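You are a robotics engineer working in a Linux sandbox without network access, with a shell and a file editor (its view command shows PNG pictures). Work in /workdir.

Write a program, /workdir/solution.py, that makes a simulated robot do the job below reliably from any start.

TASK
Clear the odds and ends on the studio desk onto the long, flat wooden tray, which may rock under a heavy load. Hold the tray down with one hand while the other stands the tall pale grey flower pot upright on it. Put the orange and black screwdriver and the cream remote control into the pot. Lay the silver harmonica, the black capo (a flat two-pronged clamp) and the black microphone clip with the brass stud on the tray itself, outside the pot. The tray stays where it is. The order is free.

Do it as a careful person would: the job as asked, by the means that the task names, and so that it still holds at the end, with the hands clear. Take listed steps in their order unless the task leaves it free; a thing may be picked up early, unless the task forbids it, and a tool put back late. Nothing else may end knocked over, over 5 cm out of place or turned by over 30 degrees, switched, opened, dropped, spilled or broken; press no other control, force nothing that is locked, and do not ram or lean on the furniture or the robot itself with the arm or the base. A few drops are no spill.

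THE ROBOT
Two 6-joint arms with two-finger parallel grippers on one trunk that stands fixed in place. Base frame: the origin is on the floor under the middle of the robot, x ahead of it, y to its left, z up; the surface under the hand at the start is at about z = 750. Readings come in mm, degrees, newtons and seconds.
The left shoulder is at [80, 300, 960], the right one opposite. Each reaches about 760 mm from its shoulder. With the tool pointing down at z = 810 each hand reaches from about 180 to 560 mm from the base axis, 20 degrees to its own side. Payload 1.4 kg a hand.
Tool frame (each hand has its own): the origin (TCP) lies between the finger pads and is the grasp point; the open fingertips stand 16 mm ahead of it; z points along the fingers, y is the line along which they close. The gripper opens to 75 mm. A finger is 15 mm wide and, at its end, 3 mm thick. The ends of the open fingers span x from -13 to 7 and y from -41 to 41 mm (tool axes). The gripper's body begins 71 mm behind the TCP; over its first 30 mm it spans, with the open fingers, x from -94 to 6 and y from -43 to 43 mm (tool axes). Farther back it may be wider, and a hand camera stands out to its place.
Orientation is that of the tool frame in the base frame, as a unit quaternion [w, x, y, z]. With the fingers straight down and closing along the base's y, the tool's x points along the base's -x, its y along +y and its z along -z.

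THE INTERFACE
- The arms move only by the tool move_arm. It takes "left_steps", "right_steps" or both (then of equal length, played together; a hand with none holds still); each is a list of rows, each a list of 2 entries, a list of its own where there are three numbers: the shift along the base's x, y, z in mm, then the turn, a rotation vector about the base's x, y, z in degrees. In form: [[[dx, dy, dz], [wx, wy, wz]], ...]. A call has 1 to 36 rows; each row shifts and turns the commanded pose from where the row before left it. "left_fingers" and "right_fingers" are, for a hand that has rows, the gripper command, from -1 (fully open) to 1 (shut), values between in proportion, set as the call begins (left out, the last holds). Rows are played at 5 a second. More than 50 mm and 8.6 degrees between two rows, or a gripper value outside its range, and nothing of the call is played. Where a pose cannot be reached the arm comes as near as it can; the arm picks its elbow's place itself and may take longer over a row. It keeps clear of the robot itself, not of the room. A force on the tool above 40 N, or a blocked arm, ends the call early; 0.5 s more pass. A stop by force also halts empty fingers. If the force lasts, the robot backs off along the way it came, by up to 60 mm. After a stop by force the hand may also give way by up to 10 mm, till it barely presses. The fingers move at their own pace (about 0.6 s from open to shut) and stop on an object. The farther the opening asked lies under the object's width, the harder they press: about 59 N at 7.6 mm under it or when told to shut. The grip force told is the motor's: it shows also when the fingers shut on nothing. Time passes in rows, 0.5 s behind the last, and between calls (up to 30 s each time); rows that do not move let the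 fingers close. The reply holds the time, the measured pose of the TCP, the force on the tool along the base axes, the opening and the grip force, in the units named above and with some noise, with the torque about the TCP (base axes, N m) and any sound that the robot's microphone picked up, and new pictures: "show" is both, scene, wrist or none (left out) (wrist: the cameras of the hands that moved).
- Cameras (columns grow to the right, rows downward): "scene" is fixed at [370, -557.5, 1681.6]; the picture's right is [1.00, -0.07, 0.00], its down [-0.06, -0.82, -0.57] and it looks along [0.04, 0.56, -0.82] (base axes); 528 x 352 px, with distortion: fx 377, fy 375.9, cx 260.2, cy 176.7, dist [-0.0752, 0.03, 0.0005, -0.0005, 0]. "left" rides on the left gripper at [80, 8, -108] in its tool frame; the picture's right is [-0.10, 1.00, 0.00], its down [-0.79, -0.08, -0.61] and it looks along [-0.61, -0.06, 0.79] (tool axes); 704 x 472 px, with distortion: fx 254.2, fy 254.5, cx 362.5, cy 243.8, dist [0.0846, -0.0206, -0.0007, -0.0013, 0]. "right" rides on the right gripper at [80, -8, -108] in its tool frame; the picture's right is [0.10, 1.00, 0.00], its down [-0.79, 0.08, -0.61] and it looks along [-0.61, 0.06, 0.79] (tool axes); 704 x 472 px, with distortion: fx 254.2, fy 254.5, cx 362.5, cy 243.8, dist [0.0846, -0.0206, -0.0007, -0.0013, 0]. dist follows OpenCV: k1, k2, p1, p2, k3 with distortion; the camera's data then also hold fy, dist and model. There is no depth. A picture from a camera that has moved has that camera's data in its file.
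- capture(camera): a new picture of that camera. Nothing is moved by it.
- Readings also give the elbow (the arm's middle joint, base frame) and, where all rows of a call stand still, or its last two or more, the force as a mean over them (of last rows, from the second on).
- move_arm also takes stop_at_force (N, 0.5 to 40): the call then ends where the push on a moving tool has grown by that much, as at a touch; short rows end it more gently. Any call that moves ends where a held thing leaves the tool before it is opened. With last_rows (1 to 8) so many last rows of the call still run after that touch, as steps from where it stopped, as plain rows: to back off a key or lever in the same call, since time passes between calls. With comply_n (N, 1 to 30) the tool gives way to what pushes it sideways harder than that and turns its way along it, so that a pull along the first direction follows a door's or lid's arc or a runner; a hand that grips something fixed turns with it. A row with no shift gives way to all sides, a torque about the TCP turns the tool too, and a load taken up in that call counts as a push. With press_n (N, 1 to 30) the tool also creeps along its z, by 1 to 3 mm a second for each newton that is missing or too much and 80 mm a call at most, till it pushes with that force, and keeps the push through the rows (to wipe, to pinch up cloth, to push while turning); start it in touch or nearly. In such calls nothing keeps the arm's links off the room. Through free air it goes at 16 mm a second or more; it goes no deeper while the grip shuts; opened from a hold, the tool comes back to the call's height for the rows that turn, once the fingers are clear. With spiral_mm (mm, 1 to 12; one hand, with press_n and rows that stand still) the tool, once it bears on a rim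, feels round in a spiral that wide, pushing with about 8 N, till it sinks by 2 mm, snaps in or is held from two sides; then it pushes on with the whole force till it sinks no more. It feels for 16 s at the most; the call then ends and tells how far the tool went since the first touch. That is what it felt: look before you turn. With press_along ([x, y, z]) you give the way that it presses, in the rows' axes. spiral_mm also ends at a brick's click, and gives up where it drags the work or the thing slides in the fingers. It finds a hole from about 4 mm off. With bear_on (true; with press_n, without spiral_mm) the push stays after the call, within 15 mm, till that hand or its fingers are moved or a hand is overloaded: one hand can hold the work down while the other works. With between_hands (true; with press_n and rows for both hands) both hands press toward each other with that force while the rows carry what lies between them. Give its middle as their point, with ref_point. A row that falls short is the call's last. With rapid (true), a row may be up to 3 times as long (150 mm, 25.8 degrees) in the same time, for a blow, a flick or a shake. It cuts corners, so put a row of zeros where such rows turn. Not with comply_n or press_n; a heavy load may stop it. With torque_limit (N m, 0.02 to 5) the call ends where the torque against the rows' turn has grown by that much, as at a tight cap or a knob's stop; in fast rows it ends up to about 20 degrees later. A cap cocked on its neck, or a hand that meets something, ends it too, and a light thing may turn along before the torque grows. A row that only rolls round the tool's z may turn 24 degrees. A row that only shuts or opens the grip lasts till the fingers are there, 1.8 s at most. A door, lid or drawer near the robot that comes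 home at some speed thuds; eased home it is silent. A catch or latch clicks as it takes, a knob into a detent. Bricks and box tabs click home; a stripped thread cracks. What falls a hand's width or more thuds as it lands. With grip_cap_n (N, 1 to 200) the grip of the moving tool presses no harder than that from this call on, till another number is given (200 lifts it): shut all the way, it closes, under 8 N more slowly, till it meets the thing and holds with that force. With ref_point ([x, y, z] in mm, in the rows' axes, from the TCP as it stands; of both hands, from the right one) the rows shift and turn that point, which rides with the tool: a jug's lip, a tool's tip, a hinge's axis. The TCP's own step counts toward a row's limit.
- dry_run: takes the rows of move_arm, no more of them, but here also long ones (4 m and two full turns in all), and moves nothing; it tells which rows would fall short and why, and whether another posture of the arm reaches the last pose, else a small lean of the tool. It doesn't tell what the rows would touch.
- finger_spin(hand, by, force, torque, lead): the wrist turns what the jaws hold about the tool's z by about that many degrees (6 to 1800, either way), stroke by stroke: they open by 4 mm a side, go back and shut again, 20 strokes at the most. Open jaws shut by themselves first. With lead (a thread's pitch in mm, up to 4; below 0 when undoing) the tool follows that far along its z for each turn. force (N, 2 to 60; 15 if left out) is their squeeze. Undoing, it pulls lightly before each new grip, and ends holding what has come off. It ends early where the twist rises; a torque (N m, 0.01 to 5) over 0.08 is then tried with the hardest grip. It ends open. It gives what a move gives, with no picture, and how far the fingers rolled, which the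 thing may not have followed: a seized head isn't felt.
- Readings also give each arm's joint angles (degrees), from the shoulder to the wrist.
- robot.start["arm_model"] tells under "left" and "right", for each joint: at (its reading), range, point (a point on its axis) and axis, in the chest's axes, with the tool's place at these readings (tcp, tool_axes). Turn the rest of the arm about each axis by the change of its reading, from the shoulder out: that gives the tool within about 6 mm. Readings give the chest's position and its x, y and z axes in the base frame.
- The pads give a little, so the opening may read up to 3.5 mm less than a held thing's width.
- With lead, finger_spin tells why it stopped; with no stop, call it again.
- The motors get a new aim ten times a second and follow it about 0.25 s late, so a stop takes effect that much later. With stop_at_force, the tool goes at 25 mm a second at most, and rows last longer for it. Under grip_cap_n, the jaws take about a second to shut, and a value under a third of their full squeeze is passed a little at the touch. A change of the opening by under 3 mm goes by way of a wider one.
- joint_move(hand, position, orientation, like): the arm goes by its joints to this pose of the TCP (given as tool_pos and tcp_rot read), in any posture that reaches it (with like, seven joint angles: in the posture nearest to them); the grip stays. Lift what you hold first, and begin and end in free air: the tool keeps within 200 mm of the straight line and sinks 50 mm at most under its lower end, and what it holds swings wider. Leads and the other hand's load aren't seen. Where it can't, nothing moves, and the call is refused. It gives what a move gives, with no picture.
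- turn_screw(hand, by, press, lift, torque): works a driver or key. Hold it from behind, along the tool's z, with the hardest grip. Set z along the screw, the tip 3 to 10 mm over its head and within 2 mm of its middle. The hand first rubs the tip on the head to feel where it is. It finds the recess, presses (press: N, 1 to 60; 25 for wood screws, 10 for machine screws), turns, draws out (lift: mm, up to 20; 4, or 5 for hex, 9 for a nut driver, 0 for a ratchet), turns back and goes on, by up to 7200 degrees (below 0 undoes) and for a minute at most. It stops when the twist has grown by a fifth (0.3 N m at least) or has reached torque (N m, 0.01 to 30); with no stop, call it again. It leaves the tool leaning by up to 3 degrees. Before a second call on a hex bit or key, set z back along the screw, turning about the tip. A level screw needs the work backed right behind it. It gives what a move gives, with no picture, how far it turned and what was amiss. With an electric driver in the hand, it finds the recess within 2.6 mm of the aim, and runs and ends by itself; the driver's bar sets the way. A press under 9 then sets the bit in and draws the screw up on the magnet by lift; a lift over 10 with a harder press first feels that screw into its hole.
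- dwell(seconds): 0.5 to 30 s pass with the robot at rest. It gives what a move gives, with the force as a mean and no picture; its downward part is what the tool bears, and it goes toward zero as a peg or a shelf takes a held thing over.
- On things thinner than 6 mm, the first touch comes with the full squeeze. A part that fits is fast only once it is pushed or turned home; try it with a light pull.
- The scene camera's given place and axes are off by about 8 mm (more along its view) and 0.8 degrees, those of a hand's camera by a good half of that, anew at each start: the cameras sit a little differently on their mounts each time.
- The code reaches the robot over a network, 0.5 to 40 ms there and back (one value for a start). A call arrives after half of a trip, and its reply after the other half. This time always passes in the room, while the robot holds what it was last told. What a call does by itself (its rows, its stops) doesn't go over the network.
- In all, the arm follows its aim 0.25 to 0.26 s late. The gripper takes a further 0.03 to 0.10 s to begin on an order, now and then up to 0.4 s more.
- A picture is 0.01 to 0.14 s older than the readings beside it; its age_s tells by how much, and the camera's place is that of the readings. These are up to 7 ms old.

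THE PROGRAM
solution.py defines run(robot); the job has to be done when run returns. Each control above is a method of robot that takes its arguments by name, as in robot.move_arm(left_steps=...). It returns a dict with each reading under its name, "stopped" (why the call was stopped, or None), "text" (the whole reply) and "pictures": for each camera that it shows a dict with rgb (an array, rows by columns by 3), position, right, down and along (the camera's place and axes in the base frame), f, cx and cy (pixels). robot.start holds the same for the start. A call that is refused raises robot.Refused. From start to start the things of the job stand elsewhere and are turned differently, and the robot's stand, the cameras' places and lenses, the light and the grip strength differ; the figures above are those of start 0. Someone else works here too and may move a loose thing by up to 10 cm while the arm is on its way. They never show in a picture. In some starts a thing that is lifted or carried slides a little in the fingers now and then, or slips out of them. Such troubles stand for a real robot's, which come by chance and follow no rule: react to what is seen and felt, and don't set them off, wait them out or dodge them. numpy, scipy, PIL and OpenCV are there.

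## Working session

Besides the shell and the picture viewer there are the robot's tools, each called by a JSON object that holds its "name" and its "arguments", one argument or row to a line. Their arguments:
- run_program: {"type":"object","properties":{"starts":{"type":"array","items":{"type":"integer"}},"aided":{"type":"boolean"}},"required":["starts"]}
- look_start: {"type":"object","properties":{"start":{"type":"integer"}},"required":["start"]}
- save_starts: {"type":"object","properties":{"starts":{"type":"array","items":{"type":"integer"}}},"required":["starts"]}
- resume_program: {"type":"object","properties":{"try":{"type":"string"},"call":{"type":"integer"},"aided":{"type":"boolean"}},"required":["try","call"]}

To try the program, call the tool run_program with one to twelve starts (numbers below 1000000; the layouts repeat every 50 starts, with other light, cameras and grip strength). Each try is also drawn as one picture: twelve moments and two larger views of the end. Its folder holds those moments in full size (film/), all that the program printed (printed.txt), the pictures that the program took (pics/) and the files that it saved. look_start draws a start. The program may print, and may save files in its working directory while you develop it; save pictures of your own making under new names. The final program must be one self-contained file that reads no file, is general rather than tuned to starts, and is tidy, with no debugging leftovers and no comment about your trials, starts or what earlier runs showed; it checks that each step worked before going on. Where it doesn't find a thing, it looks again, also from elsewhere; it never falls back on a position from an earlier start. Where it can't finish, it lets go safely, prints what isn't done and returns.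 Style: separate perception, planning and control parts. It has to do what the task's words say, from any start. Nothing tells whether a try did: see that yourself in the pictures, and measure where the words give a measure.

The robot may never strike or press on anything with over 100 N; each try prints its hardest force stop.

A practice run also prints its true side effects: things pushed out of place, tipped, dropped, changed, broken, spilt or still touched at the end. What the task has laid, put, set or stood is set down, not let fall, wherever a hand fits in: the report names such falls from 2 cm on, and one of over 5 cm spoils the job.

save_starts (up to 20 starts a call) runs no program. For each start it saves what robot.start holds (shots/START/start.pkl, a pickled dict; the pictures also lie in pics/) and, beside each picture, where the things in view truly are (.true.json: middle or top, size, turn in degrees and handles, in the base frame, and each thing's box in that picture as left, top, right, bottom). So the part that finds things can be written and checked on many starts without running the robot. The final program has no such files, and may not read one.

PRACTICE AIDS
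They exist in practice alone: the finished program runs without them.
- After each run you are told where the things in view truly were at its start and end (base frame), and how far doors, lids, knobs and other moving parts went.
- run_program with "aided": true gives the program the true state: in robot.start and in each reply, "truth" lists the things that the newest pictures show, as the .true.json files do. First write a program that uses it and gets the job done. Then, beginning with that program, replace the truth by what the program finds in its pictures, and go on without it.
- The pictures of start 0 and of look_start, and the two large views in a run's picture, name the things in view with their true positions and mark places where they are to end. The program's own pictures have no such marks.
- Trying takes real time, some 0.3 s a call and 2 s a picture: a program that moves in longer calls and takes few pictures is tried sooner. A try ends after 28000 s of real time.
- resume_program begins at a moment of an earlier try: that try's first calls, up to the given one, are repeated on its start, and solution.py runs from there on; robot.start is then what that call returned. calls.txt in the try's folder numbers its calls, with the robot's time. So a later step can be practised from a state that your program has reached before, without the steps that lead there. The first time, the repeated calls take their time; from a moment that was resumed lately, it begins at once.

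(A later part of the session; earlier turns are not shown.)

{"name": "run_program", "arguments": {
  "starts": [39,89,37],
  "aided": true
}}

```text
start 39: the program ran to its end; ended at 372 s after 155 calls; force stops 0; side effects: none; picture: runs/032_start39/film.png
truly, at the start (base frame, mm): capo middle [624.0, 2.0, 756.0], turned -90.0 degrees; keyboard tray middle [474.0, 16.0, 757.0], turned 95.0 degrees; flower pot middle [670.0, -120.0, 843.0], turned -90.0 degrees; cross screwdriver middle [628.0, 215.0, 765.0], turned 94.0 degrees; remote control middle [427.0, -310.0, 755.0], turned -159.0 degrees; harmonica middle [435.0, 319.0, 760.0], turned -90.0 degrees; microphone clip middle [520.0, 284.0, 765.0], turned -93.0 degrees; fifth c mini keyboard key middle [481.0, 370.0, 767.0], turned to -0.0 degrees (shut 0.0, open 3.0); play key middle [521.0, -301.0, 779.0], slid to -0.0 (shut 0.0, open 3.0); stop key middle [521.0, -273.0, 779.0], slid to -0.0 (shut 0.0, open 3.0); record key middle [521.0, -329.0, 779.0], slid to -0.0 (shut 0.0, open 3.0); fourth b mini keyboard key middle [479.0, 388.0, 767.0], turned to -0.0 degrees (shut 0.0, open 3.0); fourth a mini keyboard key middle [476.0, 407.0, 767.0], turned to -0.0 degrees (shut 0.0, open 3.0); fourth a sharp mini keyboard key middle [498.0, 397.0, 773.0], turned to -0.0 degrees (shut 0.0, open 3.0); fourth g mini keyboard key middle [476.0, 425.0, 767.0], turned to -0.0 degrees (shut 0.0, open 3.0); fourth g sharp mini keyboard key middle [499.0, 415.0, 773.0], turned to -0.0 degrees (shut 0.0, open 3.0)
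truly, at the end (base frame, mm): capo middle [489.0, -147.0, 764.0], turned -92.0 degrees; keyboard tray middle [475.0, 16.0, 757.0], turned 95.0 degrees; flower pot middle [461.0, -26.0, 851.0], turned -72.0 degrees; cross screwdriver middle [461.0, -26.0, 861.0], turned -176.0 degrees; harmonica middle [445.0, 195.0, 768.0], turned -166.0 degrees; microphone clip middle [465.0, 127.0, 773.0], turned -80.0 degrees; fifth c mini keyboard key middle [482.0, 370.0, 767.0], turned to -0.0 degrees (shut 0.0, open 3.0); stop key middle [521.0, -273.0, 779.0], slid to -0.0 (shut 0.0, open 3.0); play key middle [521.0, -301.0, 779.0], slid to -0.0 (shut 0.0, open 3.0); fourth b mini keyboard key middle [479.0, 387.0, 767.0], turned to -0.0 degrees (shut 0.0, open 3.0); record key middle [521.0, -329.0, 779.0], slid to -0.0 (shut 0.0, open 3.0); sixth a piano key middle [356.0, -288.0, 668.0], turned to -0.0 degrees (shut 0.0, open 4.0); sixth g piano key middle [356.0, -265.0, 668.0], turned to -0.0 degrees (shut 0.0, open 4.0); fourth a mini keyboard key middle [477.0, 407.0, 767.0], turned to -0.0 degrees (shut 0.0, open 3.0); boom microphone middle [460.0, -472.0, 1114.0], turned to -0.0 degrees (shut -15.0, open 30.0); sixth g sharp piano key middle [406.0, -277.0, 682.0], turned to -0.0 degrees (shut 0.0, open 4.0)
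truly, parts that move: fifth c mini keyboard key turns from 0 (shut) to 3 (open) degrees: -0 at the start, -0 to -0 on the way, -0 at the end; play key slides from 0 (shut) to 3 (open) mm: -0 at the start, -0 to -0 on the way, -0 at the end; stop key slides from 0 (shut) to 3 (open) mm: -0 at the start, -0 to -0 on the way, -0 at the end; record key slides from 0 (shut) to 3 (open) mm: -0 at the start, -0 to -0 on the way, -0 at the end; fourth b mini keyboard key turns from 0 (shut) to 3 (open) degrees: -0 at the start, -0 to -0 on the way, -0 at the end; fourth a mini keyboard key turns from 0 (shut) to 3 (open) degrees: -0 at the start, -0 to -0 on the way, -0 at the end; fourth a sharp mini keyboard key turns from 0 (shut) to 3 (open) degrees: -0 at the start, -0 to -0 on the way, -0 at the end; fourth g mini keyboard key turns from 0 (shut) to 3 (open) degrees: -0 at the start, -0 to -0 on the way, -0 at the end
Everything is on the tray.

start 89: the program ran to its end; ended at 414 s after 173 calls; force stops 0; side effects: none; picture: runs/032_start89/film.png
truly, at the start (base frame, mm): capo middle [624.0, 2.0, 756.0], turned -90.0 degrees; keyboard tray middle [474.0, 16.0, 757.0], turned 95.0 degrees; flower pot middle [670.0, -120.0, 843.0], turned -90.0 degrees; cross screwdriver middle [628.0, 215.0, 765.0], turned 94.0 degrees; remote control middle [427.0, -310.0, 755.0], turned -159.0 degrees; harmonica middle [435.0, 319.0, 760.0], turned -90.0 degrees; microphone clip middle [520.0, 284.0, 765.0], turned -93.0 degrees; fifth c mini keyboard key middle [481.0, 370.0, 767.0], turned to -0.0 degrees (shut 0.0, open 3.0); play key middle [521.0, -301.0, 779.0], slid to -0.0 (shut 0.0, open 3.0); stop key middle [521.0, -273.0, 779.0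], slid to -0.0 (shut 0.0, open 3.0); record key middle [521.0, -329.0, 779.0], slid to -0.0 (shut 0.0, open 3.0); fourth b mini keyboard key middle [479.0, 388.0, 767.0], turned to -0.0 degrees (shut 0.0, open 3.0); fourth a mini keyboard key middle [476.0, 407.0, 767.0], turned to -0.0 degrees (shut 0.0, open 3.0); fourth a sharp mini keyboard key middle [498.0, 397.0, 773.0], turned to -0.0 degrees (shut 0.0, open 3.0); fourth g mini keyboard key middle [476.0, 425.0, 767.0], turned to -0.0 degrees (shut 0.0, open 3.0); fourth g sharp mini keyboard key middle [499.0, 415.0, 773.0], turned to -0.0 degrees (shut 0.0, open 3.0)
truly, at the end (base frame, mm): capo middle [489.0, -146.0, 764.0], turned -91.0 degrees; keyboard tray middle [474.0, 16.0, 757.0], turned 95.0 degrees; flower pot middle [464.0, -12.0, 851.0], turned -83.0 degrees; cross screwdriver middle [478.0, -11.0, 860.0], turned 174.0 degrees; harmonica middle [446.0, 194.0, 768.0], turned -171.0 degrees; microphone clip middle [455.0, 127.0, 773.0], turned -81.0 degrees; fifth c mini keyboard key middle [481.0, 370.0, 767.0], turned to -0.0 degrees (shut 0.0, open 3.0); play key middle [521.0, -301.0, 779.0], slid to -0.0 (shut 0.0, open 3.0); stop key middle [521.0, -273.0, 779.0], slid to -0.0 (shut 0.0, open 3.0); fourth b mini keyboard key middle [479.0, 388.0, 767.0], turned to -0.0 degrees (shut 0.0, open 3.0); record key middle [521.0, -329.0, 779.0], slid to -0.0 (shut 0.0, open 3.0); sixth a piano key middle [356.0, -288.0, 668.0], turned to -0.0 degrees (shut 0.0, open 4.0); sixth g piano key middle [356.0, -265.0, 668.0], turned to -0.0 degrees (shut 0.0, open 4.0); fourth a mini keyboard key middle [476.0, 407.0, 767.0], turned to -0.0 degrees (shut 0.0, open 3.0); sixth b piano key middle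 [364.0, -313.0, 669.0], turned to -0.0 degrees (shut 0.0, open 4.0); sixth g sharp piano key middle [406.0, -277.0, 682.0], turned to -0.0 degrees (shut 0.0, open 4.0)
truly, parts that move: fifth c mini keyboard key turns from 0 (shut) to 3 (open) degrees: -0 at the start, -0 to -0 on the way, -0 at the end; play key slides from 0 (shut) to 3 (open) mm: -0 at the start, -0 to -0 on the way, -0 at the end; stop key slides from 0 (shut) to 3 (open) mm: -0 at the start, -0 to -0 on the way, -0 at the end; record key slides from 0 (shut) to 3 (open) mm: -0 at the start, -0 to -0 on the way, -0 at the end; fourth b mini keyboard key turns from 0 (shut) to 3 (open) degrees: -0 at the start, -0 to -0 on the way, -0 at the end; fourth a mini keyboard key turns from 0 (shut) to 3 (open) degrees: -0 at the start, -0 to -0 on the way, -0 at the end; fourth a sharp mini keyboard key turns from 0 (shut) to 3 (open) degrees: -0 at the start, -0 to -0 on the way, -0 at the end; fourth g mini keyboard key turns from 0 (shut) to 3 (open) degrees: -0 at the start, -0 to -0 on the way, -0 at the end
Trouble: a move was stopped in row 8 (left hand): the held thing left the tool.
Everything is on the tray.

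start 37: the program ran to its end; ended at 410 s after 175 calls; force stops 0; side effects: none; picture: runs/032_start37/film.png
truly, at the start (base frame, mm): capo middle [574.0, -48.0, 756.0], turned -90.0 degrees; keyboard tray middle [450.0, -10.0, 757.0], turned -90.0 degrees; flower pot middle [620.0, -170.0, 843.0], turned -90.0 degrees; cross screwdriver middle [575.0, 130.0, 765.0], turned 93.0 degrees; remote control middle [385.0, -315.0, 755.0], turned 0.0 degrees; harmonica middle [390.0, 263.0, 760.0], turned -173.0 degrees; microphone clip middle [500.0, 252.0, 765.0], turned -90.0 degrees; stop key middle [471.0, -323.0, 779.0], slid to -0.0 (shut 0.0, open 3.0); fifth c mini keyboard key middle [431.0, 320.0, 767.0], turned to -0.0 degrees (shut 0.0, open 3.0); fourth b mini keyboard key middle [429.0, 338.0, 767.0], turned to -0.0 degrees (shut 0.0, open 3.0); play key middle [471.0, -351.0, 779.0], slid to -0.0 (shut 0.0, open 3.0); fourth a sharp mini keyboard key middle [448.0, 347.0, 773.0], turned to -0.0 degrees (shut 0.0, open 3.0); fourth a mini keyboard key middle [426.0, 357.0, 767.0], turned to -0.0 degrees (shut 0.0, open 3.0); fourth g sharp mini keyboard key middle [449.0, 365.0, 773.0], turned to -0.0 degrees (shut 0.0, open 3.0); record key middle [471.0, -379.0, 779.0], slid to -0.0 (shut 0.0, open 3.0); fourth g mini keyboard key middle [426.0, 375.0, 767.0], turned to -0.0 degrees (shut 0.0, open 3.0)
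truly, at the end (base frame, mm): capo middle [465.0, 18.0, 764.0], turned -5.0 degrees; keyboard tray middle [451.0, -10.0, 757.0], turned -90.0 degrees; flower pot middle [468.0, -102.0, 851.0], turned -80.0 degrees; cross screwdriver middle [468.0, -100.0, 862.0], turned 175.0 degrees; harmonica middle [454.0, 170.0, 768.0], turned 176.0 degrees; microphone clip middle [464.0, 79.0, 773.0], turned -83.0 degrees; stop key middle [471.0, -323.0, 779.0], slid to -0.0 (shut 0.0, open 3.0); fifth c mini keyboard key middle [431.0, 320.0, 767.0], turned to -0.0 degrees (shut 0.0, open 3.0); fourth b mini keyboard key middle [429.0, 338.0, 767.0], turned to -0.0 degrees (shut 0.0, open 3.0); fourth a mini keyboard key middle [426.0, 357.0, 767.0], turned to -0.0 degrees (shut 0.0, open 3.0); play key middle [471.0, -351.0, 779.0], slid to -0.0 (shut 0.0, open 3.0); fourth g mini keyboard key middle [426.0, 375.0, 767.0], turned to -0.0 degrees (shut 0.0, open 3.0); fourth a sharp mini keyboard key middle [448.0, 347.0, 773.0], turned to -0.0 degrees (shut 0.0, open 3.0); record key middle [471.0, -379.0, 779.0], slid to -0.0 (shut 0.0, open 3.0); fourth g sharp mini keyboard key middle [449.0, 365.0, 773.0], turned to -0.0 degrees (shut 0.0, open 3.0); fourth f mini keyboard key middle [431.0, 394.0, 767.0], turned to -0.0 degrees (shut 0.0, open 3.0)
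truly, parts that move: stop key slides from 0 (shut) to 3 (open) mm: -0 at the start, -0 to -0 on the way, -0 at the end; fifth c mini keyboard key turns from 0 (shut) to 3 (open) degrees: -0 at the start, -0 to -0 on the way, -0 at the end; fourth b mini keyboard key turns from 0 (shut) to 3 (open) degrees: -0 at the start, -0 to -0 on the way, -0 at the end; play key slides from 0 (shut) to 3 (open) mm: -0 at the start, -0 to -0 on the way, -0 at the end; fourth a sharp mini keyboard key turns from 0 (shut) to 3 (open) degrees: -0 at the start, -0 to -0 on the way, -0 at the end; fourth a mini keyboard key turns from 0 (shut) to 3 (open) degrees: -0 at the start, -0 to -0 on the way, -0 at the end; fourth g sharp mini keyboard key turns from 0 (shut) to 3 (open) degrees: -0 at the start, -0 to -0 on the way, -0 at the end; record key slides from 0 (shut) to 3 (open) mm: -0 at the start, -0 to -0 on the way, -0 at the end
Trouble: the harmonica slipped out of the fingers.
Trouble: a move was stopped in row 3 (left hand): the held thing left the tool.
Everything is on the tray.
```

```bash
cd /workdir && sh s.sh 032 | sed 's/<pot place \([-0-9]*\) \([0-9]*\)>/\1:\2/g'
```

```text
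== 032_start37
 flow:.74 scre:.49 remo:.74 harm:.63 capo:.66 micr:.54 30:66 10:107 60:66 85:28 110:33 135:35 -20:107 -50:108
 harm c2.9 l0/48 z[.17 .01 -.98] ->[-180 11 8.] harm:.64 harm:.63(7,-2) <TROUBLE the harmonica slipped out of the fingers> <#19 stopped in row 3 (left hand): the held thing left the tool; the comman> <TROUBLE a move was stopped in row 3 (left hand): the held thing left the tool> <search harmonica> harm:.63
 harm c2.7 l0/48 z[.0 .0 -1.0] ->[-180 11 8.] harm:.75 harm:.71(4,-3) PK[-6,-1,1]t0 PK[-7,-1,1]t1 harm:.72
 micr c6.2 l0/70 z[.0 .0 -1.0] ->[-110 -1 8.] micr:.85 micr:.81 micr:.86
 capo c11.3 r0/75 z[.64 -.03 -.77] ->[-30 11 8.] capo:.73 capo:.74 PK[4,-6,-3]t0 capo:.91(-2,8) 30:91 10:132 60:91 85:28 110:33 135:35 -20:50 -50:50
 flow c.8 r8/40 z[.23 .45 -.86] ->[84 26 8.] flow:.81 flow:.80 flow:.76(8,-3)
 remo c23.9 r1/54 z[.01 .17 -.98] ->[94 44 126.] remo:.97 remo:.96 <inpot 0.0000 0.0797>
 scre c8.3 l0/54 z[.26 -.17 -.95] ->[98 41 139.] scre:.84 scre:.84(4,1) <#159 touch> <#160 touch> PK[-3,0,-6]t3 <inpot 0.0749 0.1447> flow:.59(8,1) harm:.80(4,-3) micr:.64(1,-4) capo:.91
== 032_start39
 flow:.75 scre:.63 remo:.88 harm:.72 capo:.78 micr:.76 30:20 10:20 60:20 85:23 110:28 135:26 -20:20 -50:22
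 harm c3.8 l0/48 z[.01 .17 -.98] ->[180 11 8.] harm:.86 harm:.85 PK[-4,2,-3]t4 harm:.86(4,-2)
 micr c5.4 l1/73 z[.0 .0 -1.0] ->[110 -1 8.] micr:.96 micr:.93 PK[-1,2,-1]t4 micr:.93
 capo c7.8 r0/75 z[.71 -.02 -.71] ->[-160 -1 8.] capo:.87 capo:.84 capo:.80 30:20 10:20 60:25 85:25 110:25 135:25 -20:25 -50:25
 flow c2.0 r7/40 z[.45 .46 -.76] ->[-31 2 8.] flow:.73 flow:.68(8,4) PK[-9,-5,-1]t0 PK[-6,-8,0]t-1 flow:.84(4,-1)
 remo c6.7 r0/54 z[.12 -.32 -.94] ->[-43 1 88.] remo:.02 remo:.02 <inpot 0.0000 0.0624>
 scre c13.3 l0/54 z[.27 -.32 -.91] ->[-47 7 151.] scre:.96 scre:.95(2,4) PK[-7,2,0]t1 <inpot 0.0349 0.0985> flow:.89 harm:.88 micr:.88 capo:.87
== 032_start89
 flow:.75 scre:.62 remo:.82 harm:.69 capo:.73 micr:.65 30:20 10:20 60:20 85:23 110:28 135:26 -20:20 -50:22
 harm c3.9 l0/48 z[.0 .0 -1.0] ->[180 11 8.] harm:.90 harm:.90 <#18 stopped in row 8 (left hand): the held thing left the tool; the comman> <TROUBLE a move was stopped in row 8 (left hand): the held thing left the tool> <search harmonica> harm:.73
 harm c3.7 l0/48 z[-.02 .17 -.98] ->[180 11 8.] harm:.86 harm:.86 harm:.86(4,-1)
 micr c5.4 l1/73 z[.0 .0 -1.0] ->[110 11 8.] micr:.97 micr:.94 micr:.95
 capo c8.1 r0/75 z[.71 .0 -.71] ->[-160 -1 8.] capo:.79 capo:.79 capo:.75(4,3) 30:20 10:20 60:25 85:25 110:25 135:25 -20:25 -50:25
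 flow c1.8 r8/40 z[.29 .65 -.71] ->[-31 2 8.] flow:.79 flow:.71(6,2) PK[-8,-9,2]t1 flow:.81(4,0)
 remo c5.9 r0/54 z[.18 -.47 -.87] ->[-29 -26 94.] remo:.00 remo:.00 <inpot 0.0000 0.0800>
 scre c12.6 l0/54 z[.27 -.32 -.91] ->[-31 2 151.] scre:.92 scre:.87 <inpot 0.0717 0.1429> flow:.87 harm:.91 micr:.94 capo:.90
```

```bash
cd /workdir && ls && cat build.sh && wc -l src/*.py && cat s.sh
```

```text
build.sh
dev
n.sh
pics
runs
s.sh
shots
solution.py
src
start0
tab.py
tab2.py
cd /workdir
if [ "$1" = final ]; then cat src/*.py | grep -v '#DBG' > solution.py; else cat src/*.py dev/dbg.txt $1 > solution.py; fi
python -c "import solution" 
   245 src/a_base.py
   106 src/a_shapes.py
   294 src/b_calib.py
   521 src/c_perception.py
   418 src/d_planning.py
   469 src/e_control.py
  2053 total
# compact summary of a run's notes
for d in /workdir/runs/$1*; do echo "== $(basename $d)"; python - "$d" <<'P'
import sys,re
out=''
for l in open(sys.argv[1]+'/notes.txt'):
    l=re.sub(' +',' ',l.strip()).replace('[ ','[').replace('np.float64','')
    m=re.match(r'seen (\w{4}).*? \[(.*?)\] (-?\d+) q([\d.]+)(?: off \[(.*?)\] (-?\d+) tilt (\d+))?',l)
    if m:
        out+=f' {m[1]}:{m[4][1:]}'
        if m[5]:
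            o=[float(x) for x in m[5].split()]
            if max(map(abs,o[:2]))>3.5: out+=f'({o[0]:.0f},{o[1]:.0f})'
            if int(m[7])>1: out+=f't{m[7]}'
    elif l.startswith('PLAN'):
        m=re.match(r'PLAN (\w{4}).*? c([\d.]+) (\w)\w+ grip(\d+) op(\d+).*?z (\[.*?\]) -> (\[.*?\])',l)
        out+='\n '+(f'{m[1]} c{m[2]} {m[3]}{m[4]}/{m[5]} z{m[6]} ->{m[7]}'.replace(', ',' ').replace('. ',' ').replace('0.','.') if m else l)
    elif l.startswith('peek'):
        m=re.match(r'peek true-model \[(.*?)\] yaw (-?\d+) tilt (\d+) (\d+)',l);o=[round(float(x)) for x in m[1].split()]
        if max(map(abs,o))>5 or abs(int(m[3])-int(m[4]))>3: out+=f' PK{o}t{int(m[3])-int(m[4])}'.replace(', ',',')
    elif l.startswith(('TROUBLE','search','NO ROUTE','inpot','pot place','Traceback')) or 'Error' in l: out+=' <'+l[:90]+'>'
    elif l.startswith('#') and ('stopped' in l or 'sound' in l or 'heard' in l): out+=' <'+l.split()[0]+' '+('touch' if 'as was asked' in l else re.sub(r'.*?(stopped|sound|heard)',r'\1',l,count=1)[:70])+'>'
print(out)
P
done
```

```bash
cd /workdir && cat src/e_control.py
```

```text
# =============================================================================
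# Control
# =============================================================================

class Arms:
    """Moves the hands through true poses, making up for the joints' friction and for their sag under a load."""

    FRICTION_LAG = np.array([0.2, 0.55, 0.32, 0.25, 0.2, 0.25])
    STIFFNESS = np.array([1400, 1400, 1400, 175, 175, 175])    # N mm per degree
    ROWS_PER_CALL = 34
    STILL = [[0, 0, 0], [0, 0, 0]]

    def __init__(self, robot, calibration):
        self.robot, self.calibration = robot, calibration
        self.reply = robot.start
        self.lead = {hand: np.zeros(6) for hand in HANDS}
        self.weight = {hand: 0.0 for hand in HANDS}
        self.load_centre = {hand: np.zeros(3) for hand in HANDS}

    def pose(self, hand):
        return self.calibration.arms[hand].true_pose(read_pose(self.reply, hand), read_angles(self.reply, hand))

    def opening(self, hand):
        return self.reply[hand + "_width"]

    def holding(self, hand):
        return self.opening(hand) > 2 and self.reply[hand + "_grasp_force"] > 15

    def bearing_down(self, hand):
        return bool(self.reply.get(hand + "_still pressing with"))

    def view(self, hand):
        """A picture from where the hand stands."""
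        if hand not in (self.reply.get("pictures") or ()):
            self.play({hand: [self.STILL]}, show="wrist")
        return self.calibration.view(self.reply, hand)

    def rows(self, hand, waypoints, step, weight):
        """Rows through the waypoints, on which the hand gradually takes up or gives up its load's weight."""
        arm = self.calibration.arms[hand]
        path = interpolate([read_pose(self.reply, hand)] + arm.readings_for(waypoints), step, min(6.5, step / 2))
        angles, _ = arm.chain.solve(path)
        leads = [self.lead[hand]]
        for change in np.diff(angles, axis=0):
            leads.append(np.clip(leads[-1] + 2.3 * change, -self.FRICTION_LAG, self.FRICTION_LAG))
        weights = np.linspace(self.weight[hand], self.weight[hand] if weight is None else weight, len(path))
        p, R, points, axes = arm.chain.forward(angles)
        levers = (axes * np.cross((p + R @ self.load_centre[hand])[:, None] - points, UP)).sum(2)
        aims = [arm.chain.pose(q + extra) @ arm.chain.pose(q).inverse() @ pose
                for q, extra, pose in zip(angles, leads + weights[:, None] * levers / self.STIFFNESS, path)]
        aims = interpolate(aims, 48, 8.3)
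        self.lead[hand], self.weight[hand] = leads[-1], weights[-1]
        return [[(b.p - a.p).tolist(), turn_vector(b.R @ a.R.T).tolist()] for a, b in zip(aims, aims[1:])]

    def play(self, rows, show="none", **options):
        """Plays rows for one hand or both.  A stop is a trouble, unless a touch was asked for."""
        count = max(len(own) for own in rows.values())
        for first in range(0, count, self.ROWS_PER_CALL):
            last = min(count, first + self.ROWS_PER_CALL)
            rest = [self.STILL] * 2 if last == count and show != "none" else []
            steps = {hand + "_steps": (own + [self.STILL] * count)[first:last] + rest for hand, own in rows.items()}
            self.reply = self.robot.move_arm(**steps, **options, show=show if rest else "none")
            log(self, rows, options)  #DBG
            for hand in HANDS:
                self.weight[hand] *= self.holding(hand)
            if self.reply["stopped"] and "stop_at_force" in options:
                return
            if self.reply["stopped"]:
                raise Trouble("a move was " + self.reply["stopped"].split(";")[0])

    def move_both(self, poses, **options):
        self.play({hand: self.rows(hand, [pose], 35, None) for hand, pose in poses.items()}, **options)

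    def move(self, hand, waypoints, step=35, weight=None, **options):
        self.play({hand: self.rows(hand, waypoints, step, weight)}, **options)
        note("      err", self.pose(hand).p - waypoints[-1].p, round(self.pose(hand).gap(waypoints[-1])[1], 1))  #DBG

    def settle(self, hand, pose, within, **options):
        """Moves to a pose, and tries again if the hand is left short of it."""
        for _ in range(3):
            if self.pose(hand).gap(pose)[0] > within:
                self.move(hand, [pose], 8, **options)

    def lower(self, hand, pose):
        """Lowers the hand through a pose until it lags behind its aim: it, or its load, then rests on something."""
        self.move(hand, [pose], 1 if self.weight[hand] else 3, weight=0)
        for depth in range(0, 21, 4):
            if self.pose(hand).p[2] > pose.p[2] - depth + (3 if depth else 5):
                return
            self.play({hand: [[[0, 0, -2], [0, 0, 0]]] * 2})
        raise Trouble(f"the {hand} hand met nothing where it should have come to rest")

    def set_opening(self, hand, opening):
        if abs(self.opening(hand) - opening) > 1.5:
            self.play({hand: [self.STILL] * 5}, **{hand + "_fingers": 1 - 2 * opening / FULL_OPENING})

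    def bear_down(self, hand, force):
        self.play({hand: [self.STILL] * 3}, "wrist", press_n=force, press_along=[0, 0, -1], bear_on=True)


# Places and angles (yaw, lean about x, lean about y) from which the left hand looks the desk over.
SURVEY = [((370, 290, 975), (0, 0, 0)), ((440, 300, 985), (-50, -10, -10)), ((530, 270, 990), (0, 0, -25)),
          ((520, 130, 990), (-25, -10, -25)), ((470, 140, 990), (45, 0, -15)), ((390, 130, 985), (0, 0, -8))]
# Places to look at for a missing thing: from its last place, and from the tray's middle.
NEAR_TOUR = [(0, 0), (0, 90), (0, -90)]
DESK_TOUR = [(-20, 300), (120, 250), (120, 50), (-20, 100), (-20, -130), (130, -170), (-20, -330)]
ORDER = (*FOR_TRAY, POT, *FOR_POT)
POT_WEIGHT, HOLD_FORCE = 6.5, 6.0   # N
LAST_LOOK, LIFT = 40.0, 47.0        # heights over a grasp
TOUCH_HEIGHT = 3.5                  # fingertips that rest on a surface are reckoned this high over it
LOAD_SAG = 12.0                     # how much lower a load may hang once it has slid in the fingers
ROUNDS, TRIES = 2, 4


@dataclass
class Load:
    """A thing in a hand, and the pose that it was taken from."""
    shape: Shape
    grasp: Grasp
    origin: Pose


class Worker:
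    """Does the job thing by thing, and checks each step by sight or by feel."""

    def __init__(self, robot):
        self.mishaps = (Trouble, robot.Refused)
        self.calibration = Calibration(robot.start)
        self.arms = Arms(robot, self.calibration)
        self.scene = self.planner = self.pot_place = self.load = None
        self.finished = set()
        self.failed_grasps = []

    def laid_down(self):
        return self.finished & set(FOR_TRAY)

    # ---- getting about

    def travel(self, hand, goal, step=35, **options):
        """Takes a hand, with what it holds, round everything to a pose."""
        arms, load = self.arms, ()
        if self.load and self.load.grasp.hand == hand:
            load = self.load.grasp.on_thing.local(self.load.shape.points)
            load = np.vstack([load, load - LOAD_SAG * UP @ arms.pose(hand).R])
        elif arms.pose(hand).p[2] < DESK_Z + HOVER:
            arms.settle(hand, arms.pose(hand).shifted(HOVER * UP), 15)
        room = self.planner.room(hand, self.scene.poses, other_pose=arms.pose(OTHER[hand]))
        for _ in range(3):
            route = room.route(arms.pose(hand), goal, arms.opening(hand), load)
            if route:
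                arms.move(hand, route, step, **options)
                return
            note("NO ROUTE")  #DBG
            arms.move(hand, [arms.pose(hand).shifted(30 * UP)], 8)
        raise Trouble(f"there is no free way for the {hand} hand")

    def park(self, hand):
        if self.arms.pose(hand).gap(RESTS[hand])[0] > 25:
            self.travel(hand, RESTS[hand])
        self.arms.set_opening(hand, FULL_OPENING)

    def clear_hands(self):
        for hand in HANDS:
            self.park(hand)

    # ---- looking

    def glance(self):
        return [self.arms.view(hand) for hand in HANDS]

    def overview(self):
        """Views of the whole desk, from well above all that stands on it."""
        views = self.glance()
        for i, (place, angles) in enumerate(SURVEY):
            mirrored = np.multiply(SURVEY[-i], [(1, -1, 1), (-1, -1, 1)])
            self.arms.move_both({"left": tool_pose(place, *angles), "right": tool_pose(mirrored[0], *mirrored[1])},
                                show="wrist")
            views += self.glance()
        self.arms.move_both(RESTS, show="wrist")
        return views + self.glance()

    def survey(self):
        """Measures the arms, and finds the tray, the things and the gear."""
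        self.scene = Scene(self.calibration, self.overview())
        self.planner = Planner(self.scene)
        self.locate(POT)
        self.scene.follow(self.glance())
        for shape in self.scene.lost.copy():
            self.search(shape)
        self.pot_place = self.planner.pot_place({shape: pose for shape, pose in self.scene.poses.items()
                                                 if shape not in FOR_TRAY})

    def look_at(self, xy):
        """Views of a place: one, or none if no hand gets there."""
        viewpoint = self.planner.viewpoint(xy)
        if not viewpoint:
            return []
        hand, pose = viewpoint
        self.park(OTHER[hand])
        self.travel(hand, pose)
        self.arms.set_opening(hand, FULL_OPENING)
        return [self.arms.view(hand)]

    def search(self, shape):
        """Looks for a thing round its last place, then all over the desk; tells whether it was found."""
        note("search", shape.name)  #DBG
        scene = self.scene
        if shape is POT:
            self.clear_hands()
            if POT not in scene.poses or not scene.find(POT, self.glance(), around(scene.poses[POT].p)):
                scene.take_in(self.overview())
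            return POT not in scene.lost
        tours = [scene.poses[shape].p[:2] + NEAR_TOUR] if shape in scene.poses else []
        for tour in tours + [scene.tray.p[:2] + DESK_TOUR]:
            views = []
            for xy in tour:
                views += self.look_at(xy)
                if views and scene.find(shape, views, around(xy)):
                    return True
        return False

    def locate(self, shape):
        if shape in self.scene.lost and not self.search(shape):
            raise Trouble(f"the {shape.name} is nowhere to be seen")

    def still_there(self, shape, views):
        """Whether the views show a thing and its neighbours where they were; if not, the scene is put right.

        The first view is the close one.
        """
        top = Pose(shape.height * UP)
        before = self.scene.poses[shape] @ top
        moved = self.scene.follow(views)
        return self.scene.check(shape, views[:1]) and not moved and max(before.gap(self.scene.poses[shape] @ top)) < 8

    def confirm_on_tray(self, shape, views):
        """Counts a thing as finished if these views, or else a second look, show it on the tray."""
        self.finished.discard(shape)
        if not (self.scene.check(shape, views) and self.scene.on_tray(shape)
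                or self.search(shape) and self.scene.on_tray(shape)):
            raise Trouble(f"the {shape.name} is not to be seen wholly on the tray")
        self.finished.add(shape)

    def confirm_in_pot(self, shape):
        """Counts a thing as finished if a look from above shows it in the pot; tells whether it does."""
        if any(self.scene.shows_in_pot(shape, view) for view in self.look_at(self.scene.poses[POT].p[:2])):
            self.finished.add(shape)
        return shape in self.finished

    # ---- handling one thing

    def approach(self, shape):
        """Brings an open hand over a thing, following it if it has been moved; returns the plan for it."""
        for _ in range(5):
            self.locate(shape)
            plan = self.planner.best_transfer(shape, self.pot_place, self.failed_grasps)
            if not plan:
                self.scene.lost.add(shape)
                raise Trouble(f"no hand can take the {shape.name} from where it seems to be")
            grasp, delivery = plan
            self.park(OTHER[grasp.hand])
            self.arms.set_opening(grasp.hand, grasp.opening)
            self.travel(grasp.hand, grasp.pose(self.scene.poses[shape], HOVER), show="wrist")
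            views = [self.arms.view(hand) for hand in (grasp.hand, OTHER[grasp.hand])]
            self.scene.learn_from(views[0])
            if self.still_there(shape, views):
                return grasp, delivery
        raise Trouble(f"the {shape.name} does not stay in one place")

    def grip(self, shape, grasp):
        """Takes a last look, goes down and closes the fingers; the width between them must be the thing's."""
        arms, hand = self.arms, grasp.hand
        arms.move(hand, [grasp.pose(self.scene.poses[shape], LAST_LOOK)], 8, show="wrist")
        if not self.still_there(shape, [arms.view(hand)]):
            raise Trouble(f"something was moved as the hand reached for the {shape.name}")
        pose = self.scene.poses[shape]
        arms.move(hand, [grasp.pose(pose, 26)], 6)
        arms.move(hand, [grasp.pose(pose, 12)], 5)
        self.failed_grasps.append(grasp)
        # A fingertip that has landed on a neighbouring edge comes off it as the fingers draw closer.
        for opening in (grasp.opening, grasp.grip.width + 5):
            arms.set_opening(hand, opening)
            arms.move(hand, [grasp.pose(pose, -1)], 4)
            shortfall = arms.pose(hand).p[2] - grasp.pose(pose).p[2] - TOUCH_HEIGHT
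            if shortfall < 3:
                break
        if shortfall > max(grasp.bite - 2, 3):
            raise Trouble(f"the fingers did not get down beside the {shape.name}")
        arms.set_opening(hand, 0)
        width = arms.opening(hand)
        if not arms.holding(hand) or abs(width - grasp.grip.width) > 5:
            arms.set_opening(hand, grasp.opening)
            raise Trouble(f"the fingers closed to {width:.0f} mm on the {shape.name}, not to {grasp.grip.width:.0f}")
        self.failed_grasps.pop()
        self.load = Load(shape, grasp, self.scene.poses.pop(shape))

    def check_grip(self):
        if not self.arms.holding(self.load.grasp.hand):
            raise Trouble(f"the {self.load.shape.name} slipped out of the fingers")

    def carry(self, delivery):
        """Lifts the load and brings it over its place."""
        arms, grasp, heavy = self.arms, self.load.grasp, self.load.shape is POT
        if heavy:
            arms.load_centre[grasp.hand] = grasp.on_thing.local(0.45 * POT_HEIGHT * UP)
            arms.move(grasp.hand, [arms.pose(grasp.hand)] * 5, weight=POT_WEIGHT)
        arms.move(grasp.hand, [grasp.pose(self.load.origin, LIFT)], 7)
        self.check_grip()
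        peek(self)  #DBG
        self.travel(grasp.hand, delivery.above, 10 if heavy else 35)
        arms.settle(grasp.hand, delivery.above, 8)
        self.check_grip()

    def give_up_load(self):
        load, self.load = self.load, None
        self.scene.expect(load.shape, self.arms.pose(load.grasp.hand) @ load.grasp.on_thing.inverse())

    def let_go(self, delivery):
        grasp = self.load.grasp
        self.check_grip()
        peek(self)  #DBG
        self.give_up_load()
        self.arms.set_opening(grasp.hand, grasp.release_opening)
        self.arms.move(grasp.hand, [delivery.clear], 10)

    def set_down(self, delivery):
        hand = self.load.grasp.hand
        self.arms.move(hand, [delivery.release.shifted(15 * UP)], 6)
        self.arms.lower(hand, delivery.release)
        self.let_go(delivery)

    def hold_tray(self, hand, carrier_pose):
        """Sets the fingertips on the tray and keeps pressing until that hand is moved again."""
        pose = self.planner.tray_hold(hand, carrier_pose, self.pot_place)
        self.arms.set_opening(hand, HOLD_OPENING)
        self.travel(hand, pose.shifted(HOVER * UP))
        self.arms.move(hand, [pose.shifted(12 * UP)], 8)
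        self.arms.lower(hand, pose)
        if self.arms.pose(hand).p[2] > pose.p[2] + 8:
            self.scene.lost |= self.laid_down()
            raise Trouble("something lies where the tray is to be held")
        self.arms.bear_down(hand, HOLD_FORCE)
        if self.scene.follow([self.arms.view(hand)]):
            raise Trouble("something was moved as the hand reached for the tray")

    # ---- the steps of the job

    def lay_on_tray(self, shape):
        grasp, delivery = self.approach(shape)
        self.grip(shape, grasp)
        self.carry(delivery)
        self.set_down(delivery)
        self.confirm_on_tray(shape, [self.arms.view(grasp.hand)])

    def stand_pot_on_tray(self):
        self.pot_place = self.planner.pot_place(self.scene.poses)
        for shape in self.laid_down():
            if gap_to_pot(shape, self.scene.poses[shape], self.pot_place) <= POT_GAP:
                self.finished.discard(shape)
                self.lay_on_tray(shape)
        grasp, delivery = self.approach(POT)
        helper = OTHER[grasp.hand]
        self.hold_tray(helper, delivery.release)
        self.grip(POT, grasp)
        self.carry(delivery)
        if not self.arms.bearing_down(helper):
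            self.arms.bear_down(helper, HOLD_FORCE)
        self.set_down(delivery)
        self.confirm_on_tray(POT, self.look_at(self.pot_place[:2]) + self.glance())

    def put_in_pot(self, shape):
        if shape in self.scene.in_pot and self.confirm_in_pot(shape):
            return
        self.pot_place = np.r_[self.scene.poses[POT].p[:2], DESK_Z + TRAY_BED]
        grasp, delivery = self.approach(shape)
        self.grip(shape, grasp)
        self.carry(delivery)
        self.scene.follow([self.arms.view(OTHER[grasp.hand])])
        if np.linalg.norm(self.scene.poses[POT].p - self.pot_place) > 15:
            raise Trouble("the flower pot has been moved")
        self.arms.move(grasp.hand, [delivery.release.shifted(min(50, delivery.rise) * UP)], 12)
        self.arms.settle(grasp.hand, delivery.release, 6, stop_at_force=7)
        self.let_go(delivery)
        if not self.confirm_in_pot(shape):
            raise Trouble(f"the {shape.name} is not to be seen in the pot")

    def clear_away(self, shape):
        self.locate(POT)
        self.scene.follow(self.glance())
        if self.laid_down() & self.scene.lost:
            self.review()
        if shape in FOR_TRAY:
            self.lay_on_tray(shape)
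        elif shape is POT:
            self.stand_pot_on_tray()
        elif POT in self.finished:
            self.put_in_pot(shape)

    def review(self):
        """Looks whether all that was put on the tray is still there."""
        views = []
        for shape in (POT, *FOR_TRAY):
            if shape in self.finished:
                pose = self.scene.poses[shape]
                self.scene.prepare(views)
                views = [view for view in views if shows_well(view, shape, pose)] or self.look_at(pose.p[:2])
                self.confirm_on_tray(shape, views or self.glance())

    # ---- when something goes wrong

    def attempt(self, step, *arguments):
        """Runs a step and tells whether it went through."""
        try:
            step(*arguments)
        except self.mishaps as trouble:
            print(f"Trouble: {trouble}.")
            note("TROUBLE", trouble)  #DBG
            return False
        return True

    def unload(self):
        """Puts what a hand holds back where it came from, or notes where it has fallen."""
        grasp = self.load.grasp
        if self.arms.holding(grasp.hand):
            back, here = Delivery(grasp.pose(self.load.origin), LIFT, 0), self.arms.pose(grasp.hand)
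            self.arms.settle(grasp.hand, here.shifted(max(back.above.p[2] - here.p[2], 0) * UP), 10)
            self.travel(grasp.hand, back.above, 12)
            self.set_down(back)
        else:
            self.give_up_load()
            self.arms.move(grasp.hand, [self.arms.pose(grasp.hand).shifted(40 * UP)], 10)

    def unload_here(self):
        """Lowers what a hand holds until it touches something, and lets go."""
        arms, grasp = self.arms, self.load.grasp
        start = arms.pose(grasp.hand)
        lowest = (start @ grasp.on_thing.inverse()).apply(self.load.shape.points)[:, 2].min()
        arms.move(grasp.hand, [start.shifted((DESK_Z - lowest) * UP)], 4, stop_at_force=10)
        self.let_go(Delivery(arms.pose(grasp.hand), HOVER, 0))

    def recover(self):
        """Empties the hands and takes them away; tells whether it is safe to go on."""
        for step in (self.unload, self.unload, self.unload_here, self.unload):
            if self.load:
                self.attempt(step)
        return (not self.load and (self.attempt(self.clear_hands) or self.attempt(self.clear_hands))
                and self.attempt(self.locate, POT))

    def clear_desk(self):
        for _ in range(ROUNDS):
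            for shape, _ in itertools.product(ORDER, range(TRIES)):
                if shape not in self.finished and not self.attempt(self.clear_away, shape) and not self.recover():
                    return
            if self.attempt(self.review) and self.finished == set(ORDER):
                return

    def work(self):
        if self.attempt(self.survey) or self.attempt(self.survey):
            self.clear_desk()
            self.attempt(self.clear_hands)


def run(robot):
    worker = Worker(robot)
    worker.work()
    undone = [shape.name for shape in ORDER if shape not in worker.finished]
    print("Not done: " + ", ".join(undone) + "." if undone else "Everything is on the tray.")
```

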